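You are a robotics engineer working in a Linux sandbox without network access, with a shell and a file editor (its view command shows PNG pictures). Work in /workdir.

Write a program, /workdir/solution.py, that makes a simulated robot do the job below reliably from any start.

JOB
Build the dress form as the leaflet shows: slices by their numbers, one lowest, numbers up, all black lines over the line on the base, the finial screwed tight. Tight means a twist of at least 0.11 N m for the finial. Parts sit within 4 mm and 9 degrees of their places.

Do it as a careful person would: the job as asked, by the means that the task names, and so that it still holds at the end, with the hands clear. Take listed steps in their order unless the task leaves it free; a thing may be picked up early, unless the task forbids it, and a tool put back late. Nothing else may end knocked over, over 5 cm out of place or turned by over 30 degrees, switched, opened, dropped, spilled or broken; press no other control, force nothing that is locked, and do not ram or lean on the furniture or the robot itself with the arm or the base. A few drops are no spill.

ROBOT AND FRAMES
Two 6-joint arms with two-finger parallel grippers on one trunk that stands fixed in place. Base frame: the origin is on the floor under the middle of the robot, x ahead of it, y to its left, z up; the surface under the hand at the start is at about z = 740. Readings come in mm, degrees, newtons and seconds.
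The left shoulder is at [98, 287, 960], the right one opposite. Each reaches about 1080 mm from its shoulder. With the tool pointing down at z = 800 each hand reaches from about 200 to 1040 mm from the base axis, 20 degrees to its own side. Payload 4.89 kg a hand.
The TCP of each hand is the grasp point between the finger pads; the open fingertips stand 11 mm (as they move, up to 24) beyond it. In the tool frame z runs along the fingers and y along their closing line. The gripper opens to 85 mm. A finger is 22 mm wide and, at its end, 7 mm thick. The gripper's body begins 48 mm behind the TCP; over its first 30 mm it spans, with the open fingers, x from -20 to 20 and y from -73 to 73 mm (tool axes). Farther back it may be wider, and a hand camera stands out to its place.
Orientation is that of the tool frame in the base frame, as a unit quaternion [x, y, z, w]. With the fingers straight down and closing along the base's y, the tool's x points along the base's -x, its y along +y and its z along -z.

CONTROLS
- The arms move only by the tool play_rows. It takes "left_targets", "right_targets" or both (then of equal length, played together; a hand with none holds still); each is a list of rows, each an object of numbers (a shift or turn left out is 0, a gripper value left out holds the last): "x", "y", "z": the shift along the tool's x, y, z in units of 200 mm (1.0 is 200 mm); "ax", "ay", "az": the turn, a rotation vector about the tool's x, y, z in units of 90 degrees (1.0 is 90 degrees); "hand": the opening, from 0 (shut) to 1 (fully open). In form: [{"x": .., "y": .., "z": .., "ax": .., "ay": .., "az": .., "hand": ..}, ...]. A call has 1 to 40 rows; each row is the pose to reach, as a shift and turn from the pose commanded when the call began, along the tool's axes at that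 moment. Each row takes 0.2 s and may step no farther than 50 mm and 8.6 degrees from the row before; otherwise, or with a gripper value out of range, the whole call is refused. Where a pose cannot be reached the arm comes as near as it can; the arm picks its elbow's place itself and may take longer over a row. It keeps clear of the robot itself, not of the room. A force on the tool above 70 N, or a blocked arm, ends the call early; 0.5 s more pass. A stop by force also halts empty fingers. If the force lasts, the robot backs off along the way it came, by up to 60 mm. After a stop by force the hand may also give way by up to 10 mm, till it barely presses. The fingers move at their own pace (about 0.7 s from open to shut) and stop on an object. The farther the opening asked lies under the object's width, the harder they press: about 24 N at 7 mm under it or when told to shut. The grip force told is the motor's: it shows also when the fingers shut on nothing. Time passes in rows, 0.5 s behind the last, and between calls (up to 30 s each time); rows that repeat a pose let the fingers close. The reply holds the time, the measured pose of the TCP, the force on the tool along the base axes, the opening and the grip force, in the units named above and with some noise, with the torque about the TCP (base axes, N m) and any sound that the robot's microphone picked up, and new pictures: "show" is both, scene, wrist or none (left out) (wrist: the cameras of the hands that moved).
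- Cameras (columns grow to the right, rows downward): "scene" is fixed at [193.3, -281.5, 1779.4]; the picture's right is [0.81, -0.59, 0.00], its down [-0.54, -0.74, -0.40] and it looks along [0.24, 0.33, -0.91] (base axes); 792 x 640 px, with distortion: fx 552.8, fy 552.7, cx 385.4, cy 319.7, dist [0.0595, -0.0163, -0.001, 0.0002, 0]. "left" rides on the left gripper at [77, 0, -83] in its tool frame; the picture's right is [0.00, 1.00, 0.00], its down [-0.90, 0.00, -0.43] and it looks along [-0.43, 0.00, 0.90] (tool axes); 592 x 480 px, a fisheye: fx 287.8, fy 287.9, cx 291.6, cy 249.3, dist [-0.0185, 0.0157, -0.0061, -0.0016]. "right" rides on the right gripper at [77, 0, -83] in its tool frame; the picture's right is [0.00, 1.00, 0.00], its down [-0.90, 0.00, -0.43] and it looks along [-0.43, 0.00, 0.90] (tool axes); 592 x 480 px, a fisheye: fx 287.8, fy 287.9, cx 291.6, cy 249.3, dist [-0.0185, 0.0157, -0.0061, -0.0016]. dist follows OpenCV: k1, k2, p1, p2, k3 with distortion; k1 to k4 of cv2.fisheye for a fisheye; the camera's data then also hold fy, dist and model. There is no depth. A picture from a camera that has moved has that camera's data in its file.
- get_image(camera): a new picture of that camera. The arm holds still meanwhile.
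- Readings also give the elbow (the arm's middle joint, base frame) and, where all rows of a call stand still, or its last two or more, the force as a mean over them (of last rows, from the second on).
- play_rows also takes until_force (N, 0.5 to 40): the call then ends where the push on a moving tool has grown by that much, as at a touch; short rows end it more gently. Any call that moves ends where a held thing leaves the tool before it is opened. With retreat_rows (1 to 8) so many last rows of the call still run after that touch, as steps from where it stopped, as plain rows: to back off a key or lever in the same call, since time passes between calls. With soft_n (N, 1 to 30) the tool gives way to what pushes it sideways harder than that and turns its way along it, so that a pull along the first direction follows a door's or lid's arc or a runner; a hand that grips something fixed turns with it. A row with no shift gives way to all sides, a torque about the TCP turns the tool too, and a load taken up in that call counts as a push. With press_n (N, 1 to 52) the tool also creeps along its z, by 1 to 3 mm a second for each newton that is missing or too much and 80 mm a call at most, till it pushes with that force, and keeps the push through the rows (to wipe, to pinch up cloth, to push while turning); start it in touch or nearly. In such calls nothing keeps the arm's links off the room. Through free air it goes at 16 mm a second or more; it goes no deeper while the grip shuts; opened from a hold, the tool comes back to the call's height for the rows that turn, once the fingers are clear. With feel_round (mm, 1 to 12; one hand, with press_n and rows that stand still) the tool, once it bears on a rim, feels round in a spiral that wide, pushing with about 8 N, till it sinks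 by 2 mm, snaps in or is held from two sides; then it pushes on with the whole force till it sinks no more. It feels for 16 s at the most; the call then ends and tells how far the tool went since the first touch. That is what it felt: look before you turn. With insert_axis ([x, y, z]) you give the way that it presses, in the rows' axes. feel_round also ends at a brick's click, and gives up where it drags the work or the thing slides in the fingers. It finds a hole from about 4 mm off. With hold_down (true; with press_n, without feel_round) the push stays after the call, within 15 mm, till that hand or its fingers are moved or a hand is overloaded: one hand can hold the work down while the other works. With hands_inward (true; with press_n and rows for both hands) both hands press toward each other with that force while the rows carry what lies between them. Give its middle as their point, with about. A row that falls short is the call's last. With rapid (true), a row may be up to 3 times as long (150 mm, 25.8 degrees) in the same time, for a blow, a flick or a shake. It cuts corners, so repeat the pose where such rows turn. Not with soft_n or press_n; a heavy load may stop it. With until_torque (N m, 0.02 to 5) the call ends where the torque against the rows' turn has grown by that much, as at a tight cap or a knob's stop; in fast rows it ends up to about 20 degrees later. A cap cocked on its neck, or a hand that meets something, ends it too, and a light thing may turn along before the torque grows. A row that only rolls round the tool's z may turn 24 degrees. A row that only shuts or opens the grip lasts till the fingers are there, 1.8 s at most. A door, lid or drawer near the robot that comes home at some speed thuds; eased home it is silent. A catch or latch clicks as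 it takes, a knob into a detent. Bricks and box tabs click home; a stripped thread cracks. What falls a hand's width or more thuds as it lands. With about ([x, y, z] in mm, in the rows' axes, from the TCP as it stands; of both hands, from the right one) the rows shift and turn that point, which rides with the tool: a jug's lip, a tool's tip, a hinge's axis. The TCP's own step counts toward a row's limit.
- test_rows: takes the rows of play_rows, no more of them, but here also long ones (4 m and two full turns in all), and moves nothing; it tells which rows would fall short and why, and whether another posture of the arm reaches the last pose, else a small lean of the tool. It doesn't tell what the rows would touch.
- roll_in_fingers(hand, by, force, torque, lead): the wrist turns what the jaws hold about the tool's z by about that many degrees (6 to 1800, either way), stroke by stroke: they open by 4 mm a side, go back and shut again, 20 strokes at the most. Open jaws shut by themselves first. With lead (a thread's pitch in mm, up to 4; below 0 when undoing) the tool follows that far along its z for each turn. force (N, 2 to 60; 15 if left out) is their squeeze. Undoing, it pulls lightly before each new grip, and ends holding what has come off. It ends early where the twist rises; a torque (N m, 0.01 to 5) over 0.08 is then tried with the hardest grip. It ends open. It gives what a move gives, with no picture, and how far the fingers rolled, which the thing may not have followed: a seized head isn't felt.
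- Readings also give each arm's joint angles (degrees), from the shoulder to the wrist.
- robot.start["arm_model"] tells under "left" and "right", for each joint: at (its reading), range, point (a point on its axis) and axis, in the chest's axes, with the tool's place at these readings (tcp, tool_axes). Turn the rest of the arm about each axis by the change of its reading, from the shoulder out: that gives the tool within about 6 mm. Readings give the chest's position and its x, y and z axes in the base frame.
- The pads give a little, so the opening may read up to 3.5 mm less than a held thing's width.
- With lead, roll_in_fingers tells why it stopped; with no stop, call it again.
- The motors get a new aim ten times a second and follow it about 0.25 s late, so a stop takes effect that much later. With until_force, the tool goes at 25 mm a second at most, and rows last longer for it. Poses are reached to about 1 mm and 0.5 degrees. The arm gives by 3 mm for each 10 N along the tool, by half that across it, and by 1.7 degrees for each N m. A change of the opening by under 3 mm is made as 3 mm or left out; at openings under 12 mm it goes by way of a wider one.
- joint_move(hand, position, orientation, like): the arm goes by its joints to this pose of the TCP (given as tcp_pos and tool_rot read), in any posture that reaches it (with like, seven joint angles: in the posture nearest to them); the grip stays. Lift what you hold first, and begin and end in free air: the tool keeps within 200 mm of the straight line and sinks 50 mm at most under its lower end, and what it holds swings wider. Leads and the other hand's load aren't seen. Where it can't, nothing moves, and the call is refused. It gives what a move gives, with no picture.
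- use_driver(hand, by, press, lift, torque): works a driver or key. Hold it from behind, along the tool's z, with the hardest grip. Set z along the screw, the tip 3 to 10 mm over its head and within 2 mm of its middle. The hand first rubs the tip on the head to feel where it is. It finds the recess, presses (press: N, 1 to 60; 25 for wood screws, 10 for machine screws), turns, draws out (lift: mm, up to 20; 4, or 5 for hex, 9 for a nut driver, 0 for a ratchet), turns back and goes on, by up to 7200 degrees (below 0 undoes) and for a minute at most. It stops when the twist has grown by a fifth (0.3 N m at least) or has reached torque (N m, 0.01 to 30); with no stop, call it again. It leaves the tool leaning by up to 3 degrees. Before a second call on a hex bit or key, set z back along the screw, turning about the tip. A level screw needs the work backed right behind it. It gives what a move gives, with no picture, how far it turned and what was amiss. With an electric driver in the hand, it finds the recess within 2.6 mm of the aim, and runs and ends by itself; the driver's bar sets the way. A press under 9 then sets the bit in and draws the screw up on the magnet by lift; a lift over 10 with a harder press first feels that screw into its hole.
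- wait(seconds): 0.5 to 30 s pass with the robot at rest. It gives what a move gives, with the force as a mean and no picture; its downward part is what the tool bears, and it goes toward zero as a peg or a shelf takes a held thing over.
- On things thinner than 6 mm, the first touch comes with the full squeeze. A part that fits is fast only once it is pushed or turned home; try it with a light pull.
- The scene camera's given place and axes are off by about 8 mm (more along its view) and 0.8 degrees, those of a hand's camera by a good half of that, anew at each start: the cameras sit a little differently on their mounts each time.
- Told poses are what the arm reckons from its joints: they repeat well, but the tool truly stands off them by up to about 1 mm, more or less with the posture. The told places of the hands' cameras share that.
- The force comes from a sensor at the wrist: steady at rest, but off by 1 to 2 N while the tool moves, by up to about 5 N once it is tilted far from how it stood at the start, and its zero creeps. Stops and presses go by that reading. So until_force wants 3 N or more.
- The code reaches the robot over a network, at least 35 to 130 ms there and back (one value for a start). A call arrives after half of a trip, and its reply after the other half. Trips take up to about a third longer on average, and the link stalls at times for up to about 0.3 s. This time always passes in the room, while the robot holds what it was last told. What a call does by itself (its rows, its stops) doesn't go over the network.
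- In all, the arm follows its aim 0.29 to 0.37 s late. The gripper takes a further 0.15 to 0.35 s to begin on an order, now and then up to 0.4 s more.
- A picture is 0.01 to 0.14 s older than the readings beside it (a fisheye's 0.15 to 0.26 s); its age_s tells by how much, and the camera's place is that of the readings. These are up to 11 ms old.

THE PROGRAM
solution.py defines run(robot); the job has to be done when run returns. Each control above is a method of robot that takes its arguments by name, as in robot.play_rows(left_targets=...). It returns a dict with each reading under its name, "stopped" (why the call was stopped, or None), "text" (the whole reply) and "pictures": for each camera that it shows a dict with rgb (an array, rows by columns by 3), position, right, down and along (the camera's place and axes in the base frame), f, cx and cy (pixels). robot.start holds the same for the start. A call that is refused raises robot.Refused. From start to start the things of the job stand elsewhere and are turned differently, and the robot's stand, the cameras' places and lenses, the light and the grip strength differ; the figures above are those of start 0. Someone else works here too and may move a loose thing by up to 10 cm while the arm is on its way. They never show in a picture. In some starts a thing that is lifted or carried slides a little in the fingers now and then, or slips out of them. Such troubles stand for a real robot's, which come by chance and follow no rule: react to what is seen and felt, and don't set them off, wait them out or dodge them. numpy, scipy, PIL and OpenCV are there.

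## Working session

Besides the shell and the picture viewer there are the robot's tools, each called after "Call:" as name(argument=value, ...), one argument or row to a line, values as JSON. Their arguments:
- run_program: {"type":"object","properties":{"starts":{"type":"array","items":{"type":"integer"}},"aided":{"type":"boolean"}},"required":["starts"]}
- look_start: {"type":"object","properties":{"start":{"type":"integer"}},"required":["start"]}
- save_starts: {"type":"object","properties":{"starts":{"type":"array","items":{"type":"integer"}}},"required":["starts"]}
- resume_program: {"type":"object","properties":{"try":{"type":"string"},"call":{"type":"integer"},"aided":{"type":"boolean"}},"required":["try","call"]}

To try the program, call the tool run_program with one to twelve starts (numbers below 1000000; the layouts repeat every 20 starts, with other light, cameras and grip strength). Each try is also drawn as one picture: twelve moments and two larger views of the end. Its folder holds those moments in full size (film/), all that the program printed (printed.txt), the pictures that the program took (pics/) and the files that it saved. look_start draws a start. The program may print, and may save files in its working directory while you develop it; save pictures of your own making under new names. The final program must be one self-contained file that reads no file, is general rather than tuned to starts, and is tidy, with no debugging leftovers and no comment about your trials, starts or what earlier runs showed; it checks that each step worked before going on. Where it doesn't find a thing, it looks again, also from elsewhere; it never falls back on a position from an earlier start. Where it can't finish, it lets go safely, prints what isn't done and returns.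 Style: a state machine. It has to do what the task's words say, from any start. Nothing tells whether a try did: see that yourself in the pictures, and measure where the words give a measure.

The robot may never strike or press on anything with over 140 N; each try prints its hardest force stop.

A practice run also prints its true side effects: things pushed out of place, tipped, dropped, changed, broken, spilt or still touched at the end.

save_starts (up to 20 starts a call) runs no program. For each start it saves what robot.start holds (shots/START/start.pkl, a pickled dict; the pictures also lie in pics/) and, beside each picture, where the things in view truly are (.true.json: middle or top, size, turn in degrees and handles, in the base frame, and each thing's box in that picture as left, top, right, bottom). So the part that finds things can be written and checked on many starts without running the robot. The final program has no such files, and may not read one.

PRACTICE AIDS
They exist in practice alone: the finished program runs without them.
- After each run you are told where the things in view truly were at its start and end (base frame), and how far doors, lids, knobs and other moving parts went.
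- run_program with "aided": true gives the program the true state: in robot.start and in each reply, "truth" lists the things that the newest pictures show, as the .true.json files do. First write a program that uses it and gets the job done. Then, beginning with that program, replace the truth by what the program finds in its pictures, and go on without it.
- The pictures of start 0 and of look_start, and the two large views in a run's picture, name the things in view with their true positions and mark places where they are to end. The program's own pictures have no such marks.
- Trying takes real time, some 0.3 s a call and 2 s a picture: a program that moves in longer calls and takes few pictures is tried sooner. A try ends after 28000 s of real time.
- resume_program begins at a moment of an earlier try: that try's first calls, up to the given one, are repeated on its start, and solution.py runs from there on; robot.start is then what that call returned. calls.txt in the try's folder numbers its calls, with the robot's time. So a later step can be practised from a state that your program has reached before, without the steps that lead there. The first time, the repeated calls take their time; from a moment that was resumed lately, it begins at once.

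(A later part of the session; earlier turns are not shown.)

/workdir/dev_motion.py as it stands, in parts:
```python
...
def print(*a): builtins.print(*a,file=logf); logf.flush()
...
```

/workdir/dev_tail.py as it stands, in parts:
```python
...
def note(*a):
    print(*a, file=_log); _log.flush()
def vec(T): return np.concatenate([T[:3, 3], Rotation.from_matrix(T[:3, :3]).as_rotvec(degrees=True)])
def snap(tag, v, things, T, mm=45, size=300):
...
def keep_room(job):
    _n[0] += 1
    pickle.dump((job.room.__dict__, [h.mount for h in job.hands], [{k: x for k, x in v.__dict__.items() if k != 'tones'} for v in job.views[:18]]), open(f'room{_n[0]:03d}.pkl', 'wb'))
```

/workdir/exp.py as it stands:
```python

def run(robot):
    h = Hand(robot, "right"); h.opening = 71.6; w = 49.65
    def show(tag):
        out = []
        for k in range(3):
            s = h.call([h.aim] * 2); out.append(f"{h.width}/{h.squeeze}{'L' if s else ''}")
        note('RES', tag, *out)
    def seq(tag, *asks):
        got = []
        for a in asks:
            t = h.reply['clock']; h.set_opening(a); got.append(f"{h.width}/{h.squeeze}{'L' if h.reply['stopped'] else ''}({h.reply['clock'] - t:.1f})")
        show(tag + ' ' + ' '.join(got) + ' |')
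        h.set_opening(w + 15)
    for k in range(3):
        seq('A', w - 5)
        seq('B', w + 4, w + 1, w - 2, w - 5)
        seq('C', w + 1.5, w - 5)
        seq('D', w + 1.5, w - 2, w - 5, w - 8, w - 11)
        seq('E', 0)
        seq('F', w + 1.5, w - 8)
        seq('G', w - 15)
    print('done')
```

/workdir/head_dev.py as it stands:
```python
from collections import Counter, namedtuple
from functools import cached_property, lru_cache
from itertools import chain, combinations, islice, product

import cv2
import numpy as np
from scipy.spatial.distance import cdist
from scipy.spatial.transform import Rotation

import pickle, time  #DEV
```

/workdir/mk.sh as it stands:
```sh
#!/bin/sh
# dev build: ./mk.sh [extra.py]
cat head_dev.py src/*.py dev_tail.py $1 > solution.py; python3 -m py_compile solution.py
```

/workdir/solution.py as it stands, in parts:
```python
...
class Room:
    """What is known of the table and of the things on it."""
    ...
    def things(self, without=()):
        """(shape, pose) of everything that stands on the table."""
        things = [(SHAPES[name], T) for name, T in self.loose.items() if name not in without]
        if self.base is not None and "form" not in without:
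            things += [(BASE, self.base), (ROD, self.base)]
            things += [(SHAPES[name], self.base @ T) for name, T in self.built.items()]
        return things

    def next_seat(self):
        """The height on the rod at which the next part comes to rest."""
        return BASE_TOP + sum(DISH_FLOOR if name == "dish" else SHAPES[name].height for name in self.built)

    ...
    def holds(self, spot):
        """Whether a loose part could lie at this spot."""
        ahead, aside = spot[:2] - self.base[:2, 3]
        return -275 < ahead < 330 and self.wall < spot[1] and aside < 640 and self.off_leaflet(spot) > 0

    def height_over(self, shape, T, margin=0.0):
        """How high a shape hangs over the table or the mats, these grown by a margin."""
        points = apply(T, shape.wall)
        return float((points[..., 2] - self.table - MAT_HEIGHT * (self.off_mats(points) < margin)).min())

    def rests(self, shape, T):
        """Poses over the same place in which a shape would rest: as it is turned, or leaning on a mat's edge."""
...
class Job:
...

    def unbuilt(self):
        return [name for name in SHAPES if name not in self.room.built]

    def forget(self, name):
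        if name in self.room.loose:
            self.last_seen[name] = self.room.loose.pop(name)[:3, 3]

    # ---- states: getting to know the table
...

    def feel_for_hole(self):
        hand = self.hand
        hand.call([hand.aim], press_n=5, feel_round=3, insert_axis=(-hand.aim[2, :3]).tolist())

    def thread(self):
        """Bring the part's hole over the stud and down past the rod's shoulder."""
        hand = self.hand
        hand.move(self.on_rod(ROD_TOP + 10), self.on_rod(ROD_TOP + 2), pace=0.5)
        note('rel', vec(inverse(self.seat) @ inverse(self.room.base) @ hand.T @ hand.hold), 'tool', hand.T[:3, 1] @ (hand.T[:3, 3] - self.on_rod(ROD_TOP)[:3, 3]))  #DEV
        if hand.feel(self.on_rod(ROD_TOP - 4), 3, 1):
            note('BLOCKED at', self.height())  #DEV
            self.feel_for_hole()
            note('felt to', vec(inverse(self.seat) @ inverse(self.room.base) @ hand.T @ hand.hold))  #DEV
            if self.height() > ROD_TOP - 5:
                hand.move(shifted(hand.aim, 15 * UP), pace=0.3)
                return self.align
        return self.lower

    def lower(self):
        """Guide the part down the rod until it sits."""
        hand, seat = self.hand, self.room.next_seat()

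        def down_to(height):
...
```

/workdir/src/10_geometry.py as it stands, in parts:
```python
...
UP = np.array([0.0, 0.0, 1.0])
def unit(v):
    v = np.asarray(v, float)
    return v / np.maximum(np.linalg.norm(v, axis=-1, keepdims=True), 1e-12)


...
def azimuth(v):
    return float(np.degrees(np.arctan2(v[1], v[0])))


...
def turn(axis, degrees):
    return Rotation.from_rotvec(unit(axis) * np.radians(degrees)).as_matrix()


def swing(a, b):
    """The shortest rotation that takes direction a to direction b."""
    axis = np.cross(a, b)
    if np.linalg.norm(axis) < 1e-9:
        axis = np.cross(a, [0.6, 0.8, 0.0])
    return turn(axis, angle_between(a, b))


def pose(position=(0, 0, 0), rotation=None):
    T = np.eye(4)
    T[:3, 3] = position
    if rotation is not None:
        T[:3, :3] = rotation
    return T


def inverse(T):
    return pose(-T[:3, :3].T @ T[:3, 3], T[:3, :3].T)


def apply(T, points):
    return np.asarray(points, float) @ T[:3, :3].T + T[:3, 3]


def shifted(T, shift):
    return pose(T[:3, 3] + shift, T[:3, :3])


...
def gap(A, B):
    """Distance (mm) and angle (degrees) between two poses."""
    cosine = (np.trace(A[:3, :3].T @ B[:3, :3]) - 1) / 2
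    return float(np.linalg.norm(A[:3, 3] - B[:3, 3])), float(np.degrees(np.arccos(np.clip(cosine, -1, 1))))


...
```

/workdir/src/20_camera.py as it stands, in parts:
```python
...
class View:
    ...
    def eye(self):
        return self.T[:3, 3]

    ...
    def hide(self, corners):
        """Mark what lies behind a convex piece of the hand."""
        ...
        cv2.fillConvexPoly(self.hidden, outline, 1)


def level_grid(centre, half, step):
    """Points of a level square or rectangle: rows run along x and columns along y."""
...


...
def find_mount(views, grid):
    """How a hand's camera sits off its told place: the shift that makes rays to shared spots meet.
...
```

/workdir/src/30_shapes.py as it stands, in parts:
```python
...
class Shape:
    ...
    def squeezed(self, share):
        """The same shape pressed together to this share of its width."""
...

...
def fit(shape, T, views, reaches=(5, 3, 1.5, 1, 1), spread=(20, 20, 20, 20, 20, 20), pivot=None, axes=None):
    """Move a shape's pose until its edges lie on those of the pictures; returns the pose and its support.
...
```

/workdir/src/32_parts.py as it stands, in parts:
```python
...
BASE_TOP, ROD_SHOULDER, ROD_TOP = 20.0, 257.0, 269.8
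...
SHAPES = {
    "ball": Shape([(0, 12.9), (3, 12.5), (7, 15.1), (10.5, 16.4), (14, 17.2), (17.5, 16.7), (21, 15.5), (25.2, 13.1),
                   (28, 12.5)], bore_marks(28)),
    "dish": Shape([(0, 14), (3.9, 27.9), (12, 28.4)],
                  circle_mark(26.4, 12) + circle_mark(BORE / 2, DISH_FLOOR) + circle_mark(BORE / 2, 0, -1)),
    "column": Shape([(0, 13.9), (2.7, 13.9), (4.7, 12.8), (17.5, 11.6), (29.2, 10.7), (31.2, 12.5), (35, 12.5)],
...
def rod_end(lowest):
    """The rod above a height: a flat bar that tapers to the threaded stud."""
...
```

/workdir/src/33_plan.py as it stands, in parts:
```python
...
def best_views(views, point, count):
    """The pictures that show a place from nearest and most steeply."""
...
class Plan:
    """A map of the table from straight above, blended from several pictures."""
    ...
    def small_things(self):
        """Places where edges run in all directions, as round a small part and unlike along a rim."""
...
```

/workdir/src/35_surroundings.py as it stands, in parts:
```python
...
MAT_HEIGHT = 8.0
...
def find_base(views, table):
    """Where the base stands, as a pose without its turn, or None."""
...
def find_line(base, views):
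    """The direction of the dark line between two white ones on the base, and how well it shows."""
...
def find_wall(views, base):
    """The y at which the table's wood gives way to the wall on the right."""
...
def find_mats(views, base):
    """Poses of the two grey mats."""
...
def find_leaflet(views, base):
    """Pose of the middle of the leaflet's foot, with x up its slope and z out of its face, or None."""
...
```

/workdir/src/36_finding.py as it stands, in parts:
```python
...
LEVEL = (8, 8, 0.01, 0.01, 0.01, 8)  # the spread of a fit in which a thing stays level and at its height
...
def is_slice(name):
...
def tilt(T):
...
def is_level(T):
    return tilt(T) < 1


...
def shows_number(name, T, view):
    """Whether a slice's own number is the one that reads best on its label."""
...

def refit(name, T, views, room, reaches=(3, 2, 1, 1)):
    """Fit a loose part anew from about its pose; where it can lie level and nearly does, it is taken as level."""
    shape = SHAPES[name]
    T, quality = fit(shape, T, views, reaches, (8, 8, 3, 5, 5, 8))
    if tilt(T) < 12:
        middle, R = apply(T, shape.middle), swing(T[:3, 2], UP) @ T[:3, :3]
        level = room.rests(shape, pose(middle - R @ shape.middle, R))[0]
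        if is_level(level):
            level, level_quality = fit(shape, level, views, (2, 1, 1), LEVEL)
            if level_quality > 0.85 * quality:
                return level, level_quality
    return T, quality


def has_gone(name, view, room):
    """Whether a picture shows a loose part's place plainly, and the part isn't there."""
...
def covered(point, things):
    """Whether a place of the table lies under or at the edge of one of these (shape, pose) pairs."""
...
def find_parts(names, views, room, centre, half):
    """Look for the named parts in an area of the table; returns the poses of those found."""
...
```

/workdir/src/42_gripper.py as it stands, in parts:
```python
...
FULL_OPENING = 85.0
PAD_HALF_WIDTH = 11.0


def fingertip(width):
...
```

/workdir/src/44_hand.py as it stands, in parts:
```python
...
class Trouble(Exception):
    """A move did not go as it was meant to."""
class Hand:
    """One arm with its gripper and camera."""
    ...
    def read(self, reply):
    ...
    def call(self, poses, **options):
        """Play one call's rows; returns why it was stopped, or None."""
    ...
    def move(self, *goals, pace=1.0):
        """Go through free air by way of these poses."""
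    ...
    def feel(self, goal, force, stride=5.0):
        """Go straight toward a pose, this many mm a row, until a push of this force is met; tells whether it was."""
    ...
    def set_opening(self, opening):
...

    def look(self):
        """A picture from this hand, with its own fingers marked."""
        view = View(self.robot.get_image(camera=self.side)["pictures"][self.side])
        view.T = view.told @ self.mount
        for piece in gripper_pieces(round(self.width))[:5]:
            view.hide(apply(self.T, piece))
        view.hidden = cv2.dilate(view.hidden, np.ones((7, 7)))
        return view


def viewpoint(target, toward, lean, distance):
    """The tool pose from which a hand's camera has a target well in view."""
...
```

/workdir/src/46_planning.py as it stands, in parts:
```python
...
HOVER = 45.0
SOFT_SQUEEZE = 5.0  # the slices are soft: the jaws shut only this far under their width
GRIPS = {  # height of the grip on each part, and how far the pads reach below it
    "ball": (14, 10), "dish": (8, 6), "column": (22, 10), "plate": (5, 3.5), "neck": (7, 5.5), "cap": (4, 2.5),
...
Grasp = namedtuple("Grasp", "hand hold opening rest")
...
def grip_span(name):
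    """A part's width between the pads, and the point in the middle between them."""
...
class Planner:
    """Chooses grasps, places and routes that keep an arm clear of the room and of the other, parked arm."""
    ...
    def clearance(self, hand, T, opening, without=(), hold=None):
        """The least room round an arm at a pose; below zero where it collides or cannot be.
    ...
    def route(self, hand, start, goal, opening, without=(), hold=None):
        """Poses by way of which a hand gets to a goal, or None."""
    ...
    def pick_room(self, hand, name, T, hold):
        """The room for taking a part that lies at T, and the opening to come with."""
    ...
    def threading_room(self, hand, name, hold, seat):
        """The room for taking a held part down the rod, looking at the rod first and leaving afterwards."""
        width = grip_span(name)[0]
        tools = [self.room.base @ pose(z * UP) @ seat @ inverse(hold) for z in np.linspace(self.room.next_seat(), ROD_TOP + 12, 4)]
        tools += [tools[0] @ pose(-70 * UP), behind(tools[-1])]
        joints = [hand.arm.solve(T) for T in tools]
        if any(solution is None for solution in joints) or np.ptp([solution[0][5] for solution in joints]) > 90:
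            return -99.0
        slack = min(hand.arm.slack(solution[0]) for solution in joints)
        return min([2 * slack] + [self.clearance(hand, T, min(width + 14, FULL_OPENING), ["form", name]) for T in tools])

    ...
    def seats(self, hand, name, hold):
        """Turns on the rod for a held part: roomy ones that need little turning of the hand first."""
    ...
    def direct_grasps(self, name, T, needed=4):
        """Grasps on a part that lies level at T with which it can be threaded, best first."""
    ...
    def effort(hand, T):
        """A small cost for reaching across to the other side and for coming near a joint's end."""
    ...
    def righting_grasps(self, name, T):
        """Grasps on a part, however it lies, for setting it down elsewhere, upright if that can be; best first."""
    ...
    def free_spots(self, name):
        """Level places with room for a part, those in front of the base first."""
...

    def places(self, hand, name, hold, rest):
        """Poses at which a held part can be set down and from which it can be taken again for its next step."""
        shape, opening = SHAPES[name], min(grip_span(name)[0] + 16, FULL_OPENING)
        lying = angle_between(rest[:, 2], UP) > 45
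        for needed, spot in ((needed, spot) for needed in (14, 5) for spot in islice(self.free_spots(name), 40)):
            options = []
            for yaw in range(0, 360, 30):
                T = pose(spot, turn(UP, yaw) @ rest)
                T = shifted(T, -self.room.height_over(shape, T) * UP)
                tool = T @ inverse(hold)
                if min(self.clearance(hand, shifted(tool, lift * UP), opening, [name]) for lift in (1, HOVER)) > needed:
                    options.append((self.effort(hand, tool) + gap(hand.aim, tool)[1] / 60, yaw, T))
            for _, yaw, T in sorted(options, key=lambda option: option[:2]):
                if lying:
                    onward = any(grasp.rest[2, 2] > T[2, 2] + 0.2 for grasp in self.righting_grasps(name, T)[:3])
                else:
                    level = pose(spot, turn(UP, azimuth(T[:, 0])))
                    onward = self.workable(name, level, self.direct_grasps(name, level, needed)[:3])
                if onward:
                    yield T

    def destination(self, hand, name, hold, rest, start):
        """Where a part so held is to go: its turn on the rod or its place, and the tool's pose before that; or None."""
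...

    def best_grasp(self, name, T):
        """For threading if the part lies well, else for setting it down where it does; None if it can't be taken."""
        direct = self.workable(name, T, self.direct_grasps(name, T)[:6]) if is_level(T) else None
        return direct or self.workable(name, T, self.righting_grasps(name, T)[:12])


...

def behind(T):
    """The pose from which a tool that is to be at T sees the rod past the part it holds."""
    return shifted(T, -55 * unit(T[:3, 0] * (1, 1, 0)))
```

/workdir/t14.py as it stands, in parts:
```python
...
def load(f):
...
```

```bash
cd /workdir && cat > src/60_job.py <<'E'
# ----------------------------------------------------------------------------- the job

SURVEY = [  # for the left hand: a spot measured from the base, the tool's direction and lean, the distance
    ((110, 130), 180, 0, 380), ((90, 310), 180, 10, 280), ((-20, 330), 230, 20, 270), ((-130, 330), 270, 5, 270),
    ((-130, 170), 240, 25, 270), ((-40, 220), 170, 25, 270), ((20, 190), 115, 15, 330), ((180, 60), 150, 0, 400)]
SIDE_VIEWS = [(180, 0), (120, 25), (240, 25), (60, 25), (300, 25), (90, 5), (270, 5), (0, 25), (180, 25)]
PATIENCE = 10  # how often a state may be entered for one part


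class Job:
    """The state machine: each state is a method that returns the next one."""

    def __init__(self, robot):
        self.robot = robot
        self.hands = [Hand(robot, side) for side in ("left", "right")]
        self.room = Room(robot.start["pictures"]["scene"]["position"])
        self.planner = Planner(self.room, self.hands)
        self.hand = self.hands[0]  # the hand that is at work on the part
        self.grasp = self.seat = None  # how the part is taken, and how it is to be turned on the rod
        self.views, self.last_seen, self.visits = [], {}, Counter()

    @property
    def name(self):
        """The part whose turn it is."""
        return next(iter(self.room.unbuilt()), None)

    def run(self):
        state = self.start
        state = dev_resume(self) or state  #DEV
        while state:
            self.visits[self.name, state] += 1
            if self.turn_of(state) > PATIENCE:
                state = self.give_up
            dev_state(self, state)  #DEV
            try:
                state = state()
            except (Trouble, self.robot.Refused) as trouble:
                note('TROUBLE', trouble)  #DEV
                state = self.recover

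    def turn_of(self, state):
        return self.visits[self.name, state]

    # ---- getting about

    def way(self, hand, goal, opening):
        """A clear route for a hand, straight or else by way of its home; None if there is none."""
        outfit = (hand.width, [hand.part], hand.hold) if hand.part else (opening,)
        way = self.planner.route(hand, hand.aim, goal, *outfit)
        if way is None:
            legs = [self.planner.route(hand, A, B, *outfit) for A, B in ((hand.aim, hand.home), (hand.home, goal))]
            return legs[0] + legs[1] if all(legs) else None
        return way

    def go(self, hand, goal, opening=FULL_OPENING):
        """Take a hand to a pose, with the other one parked; tells whether there was a clear route."""
        way = self.way(hand, goal, max(opening, hand.opening))
        if way is None:
            return False
        self.park(self.hands[hand is self.hands[0]])
        if not hand.part:
            hand.opening = opening
        hand.move(*way)
        return True

    def park(self, hand):
        if gap(hand.aim, hand.home)[0] > 5:
            way = self.way(hand, hand.home, hand.opening)
            if way is None:
                raise Trouble("no clear way home")
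            hand.move(*way)

    def look_from(self, hand, T):
        """A list with one picture from this pose, or an empty one if the hand can't get there."""
        return [hand.look()] if self.planner.clearance(hand, T, FULL_OPENING) > 15 and self.go(hand, T) else []

    def look_around(self, spot, distance, count):
        """Pictures of a spot from several sides, taken with an empty hand."""
        views = []
        for hand in sorted(self.hands, key=lambda hand: np.linalg.norm(hand.aim[:3, 3] - spot)):
            for toward, lean in SIDE_VIEWS:
                if len(views) < count and not hand.part:
                    views += self.look_from(hand, viewpoint(spot, toward, lean, distance))
        return views

    def sweep(self, hand, shift):
        """Pictures of a hand's half of the table, each from as near its viewpoint as the room allows."""
        views, side = [], -hand.arm.mirror[1]
        for (x, y), toward, lean, distance in SURVEY:
            spot, toward = self.room.base[:3, 3] + (x + shift, side * (y + shift), 0), side * (toward + shift)
            ways = ((toward, lean, distance), (toward, 0, distance), (180, 0, distance), (180, 0, distance + 80))
            views += next(filter(None, (self.look_from(hand, viewpoint(spot, *way)) for way in ways)), [])
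        return views

    def place_base(self, views):
        """Note where the base stands and how it is turned; tells whether the pictures show both."""
        base = find_base(views, self.room.table)
        if base is None:
            return False
        line, contrast = find_line(base, best_views(views, base[:3, 3], 8))
        self.room.base = pose(base[:3, 3], turn(UP, line + 90))
        note('base', vec(self.room.base), round(contrast, 2))  #DEV
        return contrast > 0.08

    def forget(self, name):
        if name in self.room.loose:
            self.last_seen[name] = self.room.loose.pop(name)[:3, 3]

    # ---- states: getting to know the table

    def start(self):
        for hand in self.hands:
            hand.move(shifted(hand.aim, max(0, 1120 - hand.aim[2, 3]) * UP), hand.home)
        return self.find_room

    def find_room(self):
        """From high up, find the base and the wall."""
        room, ahead = self.room, 120 * ((self.turn_of(self.find_room) - 1) % 5)
        views = []
        for hand in self.hands:
            if ahead:
                self.go(hand, shifted(hand.home, (ahead, 0, -80)))
            views.append(hand.look())
        room.base = find_base(views, room.table)
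        if room.base is None:
            return self.find_room
        room.wall = find_wall(views, room.base)
        note('base', room.base[:3, 3], 'wall', room.wall)  #DEV
        return self.survey

    def survey(self):
        """Look over the table with both hands: calibrate their cameras and find everything on it."""
        room, self.views = self.room, []
        for hand in self.hands:
            views = self.sweep(hand, 15.0 * ((self.turn_of(self.survey) - 1) % 4))
            grid = level_grid(room.base[:3, 3] + (0, -220 * hand.arm.mirror[1], MAT_HEIGHT), (270, 330), 1.0)
            hand.mount, agreeing = find_mount(views, grid)
            note('mount', hand.side, len(views), vec(hand.mount), agreeing)  #DEV
            if agreeing < 60:
                return self.survey
            for view in views:
                view.T = view.told @ hand.mount
            self.views += views
        if not self.place_base(self.views):
            return self.find_room
        room.mats, room.leaflet = find_mats(self.views, room.base), find_leaflet(self.views, room.base)
        note('mats', *[vec(m) for m in room.mats], 'leaflet', room.leaflet is not None and vec(room.leaflet))  #DEV
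        if len(room.mats) < 2 or room.leaflet is None:
            return self.survey
        room.loose = find_parts(room.unbuilt(), self.views, room, room.base[:3, 3], (280, 560))
        note('missing', room.missing()); keep_room(self)  #DEV
        return self.search if room.missing() else self.plan

    def search(self):
        """Look for the parts whose places aren't known: round where they were, then all over the table."""
        room = self.room

        def look_near(spot, distance, half):
            views = self.look_around(np.append(spot[:2], room.table + MAT_HEIGHT), distance, 3)
            if views:
                room.loose.update(find_parts(room.missing(), views, room, spot, half))
                self.views = views + self.views[:30]

        for name in room.missing():
            if name in self.last_seen and name not in room.loose:
                look_near(self.last_seen.pop(name), 270, 170)
        if room.missing():
            shift = 15.0 * (self.turn_of(self.search) % 4 - 1)
            self.views = [view for hand in self.hands for view in self.sweep(hand, shift)]
            room.loose = find_parts(room.unbuilt(), self.views, room, room.base[:3, 3], (300, 600))
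        if self.name not in room.loose:
            spots = Plan(self.views, room.base[:3, 3] + 15 * UP, (300, 600)).small_things()
            for spot in [spot for spot in spots if room.holds(spot) and not covered(spot, room.things())][:6]:
                if self.name not in room.loose:
                    look_near(spot, 190, 70)
        note('still missing', room.missing()); keep_room(self)  #DEV
        return self.plan if self.name in room.loose else self.inspect

    # ---- states: taking a part

    def plan(self):
        """Choose a hand and a grasp for the part whose turn it is."""
        if self.name not in self.room.loose:
            return self.search
        self.grasp = self.planner.best_grasp(self.name, self.room.loose[self.name])
        if self.grasp is None:
            self.forget(self.name)
            return self.search
        self.hand = self.grasp.hand
        g, T = self.grasp, self.room.loose[self.name]; note('grasp', g.hand.side, vec(T), 'tool az', round(azimuth((T @ inverse(g.hold))[:, 0])), 'lean', round(180 - tilt(T @ inverse(g.hold))), 'direct' if g.rest is None else f'restage {tilt(g.rest):.0f}', round(g.opening))  #DEV
        return self.approach

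    def approach(self):
        """Hover over the part and see that it and its neighbours still lie as they did."""
        name, hand, room = self.name, self.hand, self.room
        shape, before = SHAPES[name], room.loose[name]
        if not self.go(hand, shifted(before @ inverse(self.grasp.hold), HOVER * UP), self.grasp.opening):
            self.park(hand)
            return self.plan
        view = hand.look()
        T, quality = refit(name, before, [view], room, (6, 3, 2, 1, 1))
        if not is_level(T) and gap(T @ pose(shape.middle), before @ pose(shape.middle))[0] < 3:
            T = refit(name, T, [view] * 2 + best_views(self.views, T[:3, 3], 3), room, (2, 1, 1))[0]
        note('seen', vec(inverse(before) @ T), round(quality, 2), is_level(T)); snap(name + ' pre', view, [(shape, T)], T)  #DEV
        moved = [other for other in room.loose if other != name and has_gone(other, view, room)]
        if quality < 0.25 or (is_slice(name) and tilt(T) < 60 and not shows_number(name, T, view)):
            moved.append(name)
        else:
            room.loose[name] = T
        for other in moved:
            note('moved', other)  #DEV
            self.forget(other)
        if moved:
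            return self.search
        suits = is_level(T) if self.grasp.rest is None else gap(T, before)[1] < 12
        return self.grip if suits and self.planner.pick_room(hand, name, T, self.grasp.hold)[0] > 1 else self.plan

    def grip(self):
        """Come down round the part, take it and lift it."""
        name, hand = self.name, self.hand
        tool = self.room.loose[name] @ inverse(self.grasp.hold)
        over = shifted(tool, HOVER * UP)
        if max(gap(hand.aim, over)) > 2.5:
            hand.move(over)
        self.forget(name)
        if not hand.feel(tool, 4) and hand.shut(grip_span(name)[0], is_slice(name)):
            hand.part, hand.hold = name, self.grasp.hold
            hand.move(over)
            return self.align if self.grasp.rest is None else self.set_down
        hand.set_opening(self.grasp.opening)
        hand.move(over)
        return self.search

    def see_hold(self, view):
        """Find the held part in a picture and note how it sits between the fingers; tells whether it is there."""
        hand, name = self.hand, self.name
        shape, T = SHAPES[name], hand.T @ hand.hold
        if is_slice(name):
            shape = shape.squeezed(np.clip(hand.width / (grip_span(name)[0] + 0.3), 0.8, 1))
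        axes = np.column_stack([np.cross(hand.T[:3, 1], T[:3, 2]), hand.T[:3, 1], T[:3, 2]])
        options = dict(pivot=grip_span(name)[1], axes=axes)
        seen, quality = fit(shape, T, [view], (3, 2, 1, 1), (2, 1, 0.3, 0.1, 0.15, 1.5), **options)
        needed = quality + 0.08
        for slip in ((0, 0, 0), (-6, 0, 0), (6, 0, 0), (0, 0, -6)):
            other, better = fit(shape, shifted(T, axes @ slip), [view], (6, 4, 2, 1, 1), (6, 1, 6, 3, 12, 8), **options)
            if better > max(needed, quality):
                seen, quality = other, better
        note('hold', vec(inverse(pose(T[:3, 3], axes)) @ seen @ pose(rotation=T[:3, :3].T @ axes)), round(quality, 2), round(needed - 0.08, 2)); snap(name + ' held', view, [(shape, seen)], seen)  #DEV
        if quality > 0.2:
            hand.hold = inverse(hand.T) @ seen
        return quality > 0.2

    def set_down(self):
        """Put the held part on a free spot, to take it anew from there."""
        name, hand, room = self.name, self.hand, self.room
        shape, rest = SHAPES[name], np.eye(3) if self.grasp.rest is None else self.grasp.rest
        goal = (self.planner.place_for(hand, name, hand.hold, rest, hand.aim)
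                or self.planner.place_for(hand, name, hand.hold, rest, hand.aim, onward=False))
        if goal is None or not self.go(hand, goal[1]):
            raise Trouble("no place for the part")
        self.see_hold(hand.look())
        hand.move(shifted(hand.aim, (15 - room.height_over(shape, hand.aim @ hand.hold)) * UP))
        hand.feel(shifted(hand.aim, (-2 - room.height_over(shape, hand.aim @ hand.hold)) * UP), 3, 1.5)
        T = hand.T @ hand.hold
        hand.let_go(grip_span(name)[0] + 16)
        hand.move(shifted(hand.aim, (HOVER + shape.radius * (tilt(T) > 30)) * UP))
        room.loose[name] = levelled(shape, T, room)
        if tilt(T) > 25:
            self.forget(name)
        return self.plan

    # ---- states: putting a part on the rod

    def on_rod(self, height):
        """The tool pose at which the held part is on the rod's line at this height."""
        return self.room.base @ pose(height * UP) @ self.seat @ inverse(self.hand.hold)

    def height(self):
        """How high the held part's lower end is over the table."""
        return (inverse(self.room.base) @ self.hand.T @ self.hand.hold)[2, 3]

    def at_height(self, height):
        return shifted(self.hand.aim, (height - self.height()) * UP)

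    def see_rod(self, view):
        """Find the rod's end in a picture and correct the base's place by it; tells whether it is there."""
        room, rod = self.room, rod_end(max(225, self.room.next_seat() + 2))
        axes = turn(UP, azimuth(room.base[:3, 3] - view.eye))
        options = dict(spread=(0.3, 4, 0.01, 0.001, 0.001, 0.01), pivot=(ROD_TOP - 5) * UP, axes=axes)
        fits = {ahead: fit(rod, shifted(room.base, ahead * axes[:, 0]), [view], (4, 2, 1, 1), **options)
                for ahead in (-4.5, -3, -1.5, 0, 1.5, 3, 4.5)}
        base, quality = fits[max(fits, key=lambda ahead: fits[ahead][1] - 0.012 * abs(ahead))]
        note('rod', axes.T @ (base - room.base)[:3, 3], np.array([f[1] for f in fits.values()])); snap(self.name + ' rod', view, [(rod, base)], base @ pose(260 * UP))  #DEV
        if quality > 0.2:
            room.base = pose((*base[:2, 3], room.table), room.base[:3, :3])
        return quality > 0.2

    def align(self):
        """Beside the rod's end, see where it and the held part are."""
        name, hand = self.name, self.hand
        goal = self.planner.seat_for(hand, name, hand.hold, hand.aim)
        if goal is None or not self.go(hand, goal[1]):
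            return self.set_down
        self.seat, view = goal[0], hand.look()
        if not self.see_hold(view) or tilt(hand.T @ hand.hold) > 4:
            return self.set_down
        view.hide(apply(hand.T @ hand.hold, SHAPES[name].wall.reshape(-1, 3)))
        if not self.see_rod(view):
            return self.find_form
        if self.planner.threading_room(hand, name, hand.hold, self.seat) < 3:
            return self.set_down
        hand.move(self.on_rod(ROD_TOP + 10), self.on_rod(ROD_TOP + 2), pace=0.5)
        note('rel', vec(inverse(self.seat) @ inverse(self.room.base) @ hand.T @ hand.hold))  #DEV
        return self.screw if name == "finial" else self.thread

    def find_form(self):
        """The rod isn't where it was: find the base anew with the other hand."""
        self.hand.move(shifted(self.hand.aim, 70 * UP))
        for distance in (560, 380):
            self.place_base(self.look_around(self.room.base[:3, 3], distance, 4))
        return self.align

    def thread(self):
        """Bring the part's hole over the stud and down past the rod's shoulder."""
        hand, past = self.hand, max(self.room.next_seat() + 4, ROD_SHOULDER - 18)
        for height, force, stride in ((ROD_TOP - 4, 3, 1), (past, 6, 2)):
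            if self.height() > height + 1 and hand.feel(self.at_height(height), force, stride):
                note('BLOCKED at', round(self.height(), 1))  #DEV
                hand.feel_for_hole()
                note('felt to', vec(inverse(self.seat) @ inverse(self.room.base) @ hand.T @ hand.hold))  #DEV
                if self.height() > height + (2 if height == past else -1):
                    hand.move(self.at_height(ROD_TOP + 10), pace=0.3)
                    return self.align if self.turn_of(self.thread) % 2 else self.set_down
        return self.lower

    def lower(self):
        """Guide the part down the rod until it sits."""
        hand, seat = self.hand, self.room.next_seat()
        for _ in range(3):
            if self.height() > seat + 14 and hand.feel(self.at_height(seat + 10), 7):
                note('CAUGHT at', round(self.height(), 1))  #DEV
                hand.feel_for_hole()
        hand.feel(self.at_height(seat - 2), 4, 1.5)
        note('seated at', round(self.height() - seat, 1))  #DEV
        if self.height() > seat + 14:
            hand.move(self.at_height(ROD_TOP + 10), pace=0.3)
            return self.set_down
        return self.release

    def is_seated(self, views):
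        """Whether the pictures show the part on top of those before it; if so, it is noted as built."""
        name, room = self.name, self.room
        seat = np.eye(4) if self.seat is None or is_slice(name) else self.seat
        place, spread = pose(room.next_seat() * UP) @ seat, (2, 2, 0.3, 0.3, 0.3, 2)
        T, quality = fit(SHAPES[name], room.base @ place, views, (4, 3, 2, 1, 1), spread)
        rivals = [fit(SHAPES[top], room.base @ room.built[top], views, (4, 3, 2, 1, 1), spread)[1]
                  for top in list(room.built)[-1:]]
        note('built', vec(inverse(room.base @ place) @ T), round(quality, 2), np.array(rivals)); snap(name + ' built', views[0], [(SHAPES[name], T)], T)  #DEV
        if quality < max(rivals + [0.26]):
            return False
        room.base = shifted(room.base, 0.6 * (T - room.base)[:3, 3] * (1, 1, 0))
        room.built[name], self.seat = place, None
        return True

    def release(self):
        """Let go, draw back, and see that the part sits where it belongs."""
        hand = self.hand
        hand.let_go(grip_span(self.name)[0] + 14)
        hand.move(hand.aim @ pose(-70 * UP))
        return self.plan if self.is_seated([hand.look()]) else self.inspect

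    def inspect(self):
        """Look from several sides whether the part is on the rod."""
        views = self.look_around(apply(self.room.base, self.room.next_seat() * UP), 300, 3)
        if views and self.is_seated(views):
            return self.plan
        self.last_seen.setdefault(self.name, self.room.base[:3, 3])
        return self.search

    def screw(self):
        hand = self.hand
        dev_state(self, self.screw, True)  #DEV
        hand.feel(self.at_height(ROD_TOP - 8), 3, 1)
        note('finial at', self.height())  #DEV
        hand.call([hand.aim], press_n=5, feel_round=2)
        note('finial at', self.height(), hand.reply['text'][:300])  #DEV
        for _ in range(4):
            hand.read(self.robot.roll_in_fingers(hand=hand.side, by=1800, force=20, torque=0.16, lead=1.0))
            note(self.height(), hand.reply['stopped'], hand.reply['text']); snap('screw', hand.look(), [], hand.T @ hand.hold)  #DEV
            if hand.reply["stopped"]:
                break
        hand.aim = hand.T
        hand.let_go(50)
        hand.move(shifted(hand.aim, 60 * UP))
        self.room.built["finial"] = pose(self.room.next_seat() * UP)
        return self.finish

    # ---- states: the end, and trouble

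    def recover(self):
        """After a move that went wrong: get clear, and go on from what is now in the hand."""
        hand, room = self.hand, self.room
        hand.call([hand.aim] * 2)
        if not room.mats:
            return self.start
        if hand.part and hand.squeeze > 0.8:
            by_rod = np.linalg.norm((hand.T @ hand.hold - room.base)[:2, 3]) < 10
            hand.move(shifted(hand.aim, max(20, (ROD_TOP + 15 - self.height()) * by_rod) * UP), pace=0.3)
            return self.set_down
        lost = hand.part
        if lost:
            self.last_seen[lost] = hand.T[:3, 3]
            hand.let_go(grip_span(lost)[0] + 14)
        for each in self.hands:
            if gap(each.aim, each.home)[0] > 5:
                each.move(each.aim @ pose(-70 * UP), pace=0.5)
        if lost and np.linalg.norm((hand.T - room.base)[:2, 3]) < 110:
            return self.inspect
        return self.plan if self.name else self.finish

    def finish(self):
        for hand in self.hands:
            self.park(hand)
        print("The dress form is built.")

    def give_up(self):
        """Put down what is held, clear the hands and tell what is left to do."""
        for step in [self.set_down] * bool(self.hand.part) + [partial(self.park, hand) for hand in self.hands]:
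            with suppress(Trouble, self.robot.Refused):
                step()
        print("Not done:", ", ".join(self.room.unbuilt()))


def run(robot):
    Job(robot).run()


E
python3 - <<'E'
def sub(p,a,b):
    s=open(p).read(); assert s.count(a)==1,(p,a,s.count(a)); open(p,'w').write(s.replace(a,b))
sub('head_dev.py','from functools import cached_property, lru_cache','from contextlib import suppress\nfrom functools import cached_property, lru_cache, partial')
sub('src/38_room.py','''    def next_seat(self):''','''    def unbuilt(self):
        return [name for name in SHAPES if name not in self.built]

    def missing(self):
        return [name for name in self.unbuilt() if name not in self.loose]

    def next_seat(self):''')
sub('src/36_finding.py','return tilt(T) < 1\n','return tilt(T) < 0.1\n')
sub('src/36_finding.py','''def refit(name, T, views, room, reaches=(3, 2, 1, 1)):''','''def levelled(shape, T, room):
    """The pose in which a shape comes to rest when it is put upright over the same place."""
    middle, R = apply(T, shape.middle), swing(T[:3, 2], UP) @ T[:3, :3]
    return room.rests(shape, pose(middle - R @ shape.middle, R))[0]


def refit(name, T, views, room, reaches=(3, 2, 1, 1)):''')
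sub('src/36_finding.py','''    if tilt(T) < 12:
        middle, R = apply(T, shape.middle), swing(T[:3, 2], UP) @ T[:3, :3]
        level = room.rests(shape, pose(middle - R @ shape.middle, R))[0]
        if is_level(level):
            level, level_quality = fit(shape, level, views, (2, 1, 1), LEVEL)
            if level_quality > 0.85 * quality:
                return level, level_quality
    return T, quality''','''    level = levelled(shape, T, room)
    if tilt(T) < 12 and is_level(level):
        level, level_quality = fit(shape, level, views, (3, 2, 1, 1), LEVEL)
        if level_quality > quality * (0.6 if tilt(T) < 4 else 0.85):
            return pose(level[:3, 3], turn(UP, azimuth(level[:, 0]))), level_quality
    return T, quality''')
sub('src/44_hand.py','''    def look(self):''','''    def feel_for_hole(self):
        """Press down lightly and feel round until the held part sinks over the rod."""
        stopped = self.call([self.aim], press_n=5, feel_round=3, insert_axis=(-self.aim[2, :3]).tolist())
        if stopped and "left the tool" in stopped:
            raise Trouble(stopped)

    def shut(self, width, soft):
        """Shut the fingers on a part of this width, a soft one in two steps; tells whether they hold it steadily."""
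        if soft:
            self.set_opening(width + 1.5)
        self.set_opening(width - SQUEEZE)
        for _ in range(5):
            before = self.width
            if not self.call([self.aim] * 2) and abs(self.width - before) < 0.5:
                return self.squeeze > 1 and width - 8 < self.width < width + 4
        return False

    def let_go(self, opening):
        self.part = None
        self.set_opening(opening)

    def look(self):''')
sub('src/42_gripper.py','PAD_HALF_WIDTH = 11.0\n','PAD_HALF_WIDTH = 11.0\nSQUEEZE = 5.0  # the jaws shut only this far under a part\'s width, as the slices are soft\n')
sub('src/46_planning.py','SOFT_SQUEEZE = 5.0  # the slices are soft: the jaws shut only this far under their width\n','')
sub('src/46_planning.py','behind(tools[-1])]','behind(name, tools[-1])]')
sub('src/46_planning.py','''def behind(T):
    """The pose from which a tool that is to be at T sees the rod past the part it holds."""
    return shifted(T, -55 * unit(T[:3, 0] * (1, 1, 0)))''','''def behind(name, T):
    """The pose from which a tool that is to be at T sees the rod past the part it holds."""
    return shifted(T, -(SHAPES[name].radius + 40) * unit(T[:3, 0] * (1, 1, 0)))''')
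s=open('src/46_planning.py').read()
a=s.index('    def places(self'); b=s.index('    def best_grasp')
s=s[:a]+'''    def places(self, hand, name, hold, rest, onward):
        """Poses at which a held part can be set down; with onward, only those that suit its next step."""
        shape, opening = SHAPES[name], min(grip_span(name)[0] + 16, FULL_OPENING)
        for needed, spot in ((needed, spot) for needed in (14, 5) for spot in islice(self.free_spots(name), 40)):
            options = []
            for yaw in range(0, 360, 30):
                T = pose(spot, turn(UP, yaw) @ rest)
                T = shifted(T, -self.room.height_over(shape, T) * UP)
                tool = T @ inverse(hold)
                if min(self.clearance(hand, shifted(tool, lift * UP), opening, [name]) for lift in (1, HOVER)) > needed:
                    options.append((self.effort(hand, tool) + gap(hand.aim, tool)[1] / 60, yaw, T))
            for _, _, T in sorted(options, key=lambda option: option[:2]):
                if not onward or self.leads_on(name, T, needed):
                    yield T

    def leads_on(self, name, T, needed):
        """Whether a part set down at T can be threaded from there or, if it lies on its side, be raised further."""
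        if tilt(T) > 45:
            return any(grasp.rest[2, 2] > T[2, 2] + 0.2 for grasp in self.righting_grasps(name, T)[:3])
        level = levelled(SHAPES[name], T, self.room)
        return self.workable(name, level, self.direct_grasps(name, level, needed)[:3]) is not None

    def first_in_reach(self, hand, name, hold, start, goals):
        return next((goal for goal in islice(goals, 5)
                     if self.route(hand, start, goal[1], grip_span(name)[0], [name], hold)), None)

    def place_for(self, hand, name, hold, rest, start, onward=True):
        """Where a part so held can be set down, and the tool's pose over that place; or None."""
        goals = ((T, shifted(T @ inverse(hold), HOVER * UP)) for T in self.places(hand, name, hold, rest, onward))
        return self.first_in_reach(hand, name, hold, start, goals)

    def seat_for(self, hand, name, hold, start):
        """How a part so held can be turned on the rod, and the tool's pose for looking at the rod first; or None."""
        top = self.room.base @ pose((ROD_TOP + 10) * UP)
        goals = ((seat, behind(name, top @ seat @ inverse(hold))) for seat in self.seats(hand, name, hold))
        return self.first_in_reach(hand, name, hold, start, goals)

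    def workable(self, name, T, grasps):
        """The first of these grasps for which there are routes to the part and onward with it, or None."""
        for grasp in grasps:
            hand, hold, opening, rest = grasp
            over = shifted(T @ inverse(hold), HOVER * UP)
            if self.route(hand, hand.home, over, opening, [name]) and (
                    self.seat_for(hand, name, hold, over) if rest is None else self.place_for(hand, name, hold, rest, over)):
                return grasp
        return None

'''+s[b:]
open('src/46_planning.py','w').write(s)
E
cat >> dev_tail.py <<'E'
RESUME = None
def dev_state(job, state, keep=False):
    clock = max(h.reply['clock'] for h in job.hands)
    if not keep: note(f"== {job.name} {state.__name__} {clock} cpu {time.process_time():.0f}")
    if keep or state.__name__ == 'plan':
        hands = [{k: getattr(h, k) for k in ('mount', 'aim', 'opening', 'part', 'hold')} for h in job.hands]
        grasp = job.grasp and (job.hands.index(job.grasp.hand), *job.grasp[1:])
        pickle.dump((job.room.__dict__, hands, job.hands.index(job.hand), grasp, job.seat, job.last_seen, state.__name__), open(f"state_{clock}.pkl", 'wb'))
def dev_resume(job):
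    if RESUME:
        clock = job.robot.start['clock']; import glob
        f = min(glob.glob(f'/workdir/runs/{RESUME}/state_*.pkl'), key=lambda f: abs(float(f.split('state_')[1][:-4]) - clock)); note('resume', f, clock)
        room, hands, k, grasp, job.seat, job.last_seen, state = pickle.load(open(f, 'rb'))
        job.room.__dict__.update(room); job.hand = job.hands[k]; job.grasp = grasp and Grasp(job.hands[grasp[0]], *grasp[1:])
        for h, d in zip(job.hands, hands): h.__dict__.update(d)
        return getattr(job, state)
E
cat fake.py; ./mk.sh
```

```text
# dry run of the planner states without a robot
from lib import *
import lib,sys
exec(open('src/60_job.py').read(),lib.__dict__)
lib.DEBUG=bool(os.environ.get("D"))
class Rb:
    class Refused(Exception): pass
for s in map(int,sys.argv[1:]):
    rb=Rb(); rb.start=start(s); j=lib.Job(rb); r,_=room_of(s); j.room.__dict__.update(r.__dict__); j.room.camera=np.array(rb.start['pictures']['scene']['position']); r=j.room; out=[]; t0=time.time()
    for h in j.hands: h.aim=h.T=h.home; h.move=lambda *g,h=h,**k: setattr(h,'aim',g[-1]); h.look=lambda h=h: h.aim
    L=r.leaflet; r.leaflet=None; loose=r.loose; r.loose={}
    out.append(str([len(j.sweep(h)) for h in j.hands])); r.leaflet=L; r.loose=loose
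    for name in SHAPES:
        j.name=name
        for k in range(4):
            if j.plan()!=j.approach: out.append(name+':FAIL'); r.built[name]=pose(r.next_seat()*UP); break
            g=j.grasp; h=g.hand; T=r.loose.pop(name); over=shifted(T@inverse(g.hold),HOVER*UP); assert j.go(h,over,g.opening)
            goal=j.planner.destination(h,name,g.hold,g.rest,h.aim)
            if goal is None: out.append('NOGOAL'); break
            h.aim=goal[1]
            if g.rest is None:
                out.append(f"{name.replace('slice ','')}:{h.side[0]}{round(azimuth(h.aim[:,0]))}"); P=pose(r.next_seat()*UP)@goal[0]; h.aim=r.base@P@inverse(g.hold)@pose(-70*UP); r.built[name]=P; break
            pl=goal[0]; out.append(f"[{h.side[0]}{round(tilt(T))}>{round(tilt(pl))}]"); r.loose[name]=pl if tilt(pl)>80 else pose(pl[:3,3],turn(UP,azimuth(pl[:,0])))
    j.finish()
    print(s,round(time.time()-t0),' '.join(out),flush=True)
```

```bash
cd /workdir && python3 - <<'E'
s=open('fake.py').read()
s=s.replace("len(j.sweep(h))","len(j.sweep(h,0))").replace("        j.name=name\n","").replace("goal=j.planner.destination(h,name,g.hold,g.rest,h.aim)","goal=j.planner.seat_for(h,name,g.hold,h.aim) if g.rest is None else j.planner.place_for(h,name,g.hold,g.rest,h.aim)")
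open('fake.py','w').write(s)
E
export OMP_NUM_THREADS=1; (python3 fake.py 0 1 2 3 4 7 > tmp/f1.txt 2>&1 &) ; python3 fake.py 8 10 11 14 15 16 > tmp/f2.txt 2>&1; sleep 20; cat tmp/f1.txt tmp/f2.txt | grep -v "is built" | cut -c1-330
```

```text
0 21 [8, 8] ball:r-30 [l12>0] dish:l-110 column:l-130 plate:r10 [r0>0] 1:r10 2:l10 [r9>0] 3:l10 4:l10 5:l10 6:r10 7:l10 8:r10 9:l-170 10:r10 11:l10 12:l-170 [l23>0] neck:l11 cap:r150 finial:r70
1 19 [8, 8] ball:r103 dish:l-138 column:l2 [r17>0] plate:r-58 1:r123 2:r123 [r9>0] 3:r123 4:l-58 5:l-58 6:r-58 7:l-58 8:r-58 9:l-58 10:r-58 [l9>0] 11:r123 12:l-58 [l33>0] neck:r122 cap:r162 finial:r62
2 23 [8, 8] ball:r111 dish:l-149 column:l-149 plate:r91 [r9>0] 1:r-89 [l0>0] 2:l-89 [r0>0] 3:l-89 4:l-89 [l13>0] 5:l-89 6:r-89 7:l-89 [r0>0] 8:r-89 9:l-89 10:r-89 11:l-89 [l0>0] 12:r91 [l36>0] neck:r111 cap:r151 finial:r-129
3 27 [8, 8] ball:r113 dish:l-107 [r18>0] column:r-87 plate:r93 1:r93 2:r93 3:r-87 [l17>0] 4:l-87 5:l-87 [r0>0] 6:r93 7:r93 8:r-87 9:l-87 10:r-87 [l0>0] 11:r-87 12:r-87 neck:l-87 cap:r174 [r77>0] finial:r73
4 22 [8, 8] ball:r104 dish:l-116 column:l-136 [r0>0] plate:r-16 1:r-16 [l0>0] 2:r-16 [r11>0] 3:r-16 4:l-16 5:l-16 6:r-16 7:l-16 8:r-16 9:l-16 10:r164 [l14>0] 11:r-16 12:r164 [l25>0] neck:r-76 cap:r84 finial:r164
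7 22 [8, 8] ball:r-28 dish:l12 column:l-108 [r14>0] plate:l-128 [r0>0] 1:l-128 2:l-128 3:r52 [l0>0] 4:l-128 5:l-128 [r16>0] 6:l-128 7:r52 [r0>0] 8:l-128 9:l-128 10:l-128 11:l-128 12:l-128 [l22>0] neck:l-128 cap:r132 finial:r72
8 20 [8, 8] ball:r136 dish:l-105 column:l-125 plate:r-5 [r0>0] 1:r176 2:r176 3:r176 4:l-5 5:r176 6:r176 [l14>0] 7:r-5 8:r176 [l0>0] 9:r-5 10:r-5 11:r-5 12:l-5 neck:l15 cap:r136 [r76>0] finial:r-65
10 32 [8, 8] ball:r111 dish:l-69 [l93>93] [r93>16] column:r111 plate:l11 [r9>0] 1:l11 2:l11 [r0>0] 3:l11 [l0>0] 4:l11 [l15>0] 5:l11 [r0>0] 6:l11 7:l11 [r0>0] 8:l11 9:l11 [r0>0] 10:l11 11:l11 12:l11 neck:l-69 cap:r131 [r77>0] finial:r91
11 25 [8, 8] ball:r143 dish:l23 [l90>90] [r90>13] column:r-56 plate:r144 1:r144 2:r-37 3:r144 [l0>0] 4:r144 [l0>0] 5:r-37 6:r144 7:r-37 8:r144 [l0>0] 9:r-37 10:r144 [l0>0] 11:r-37 [l0>0] 12:r-37 neck:l3 cap:r143 finial:r63
14 28 [8, 7] [r17>0] ball:l21 dish:l-120 column:l21 plate:r81 [r11>0] 1:l-99 2:l-99 3:r81 4:l-99 5:l-99 6:r81 [l0>0] 7:l-99 8:r81 9:l-99 10:l-99 11:l-99 [l12>0] 12:l-99 neck:l21 cap:r-60 [r76>0] finial:l21
15 29 [8, 8] [r74>0] ball:r112 [l13>0] dish:r132 column:l12 plate:r72 1:r72 2:l-108 [r0>0] 3:l-108 4:l-108 [l0>0] 5:l-108 6:r-108 [l0>0] 7:r72 8:r72 [l0>0] 9:r72 [r0>0] 10:r72 [l0>0] 11:l-108 12:l-108 neck:l-68 cap:r152 finial:r-148
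16 17 [8, 8] ball:r-88 dish:l-128 column:l-128 plate:r112 [r6>0] 1:r112 2:l-68 3:r-68 4:l-68 5:r112 [r15>0] 6:l-68 7:l-68 8:r112 9:l-68 10:r112 11:l-68 12:l-68 neck:l12 cap:r152 [r76>0] finial:r112
```

```bash
cd /workdir
./mk.sh
```

```text
(no output)
```

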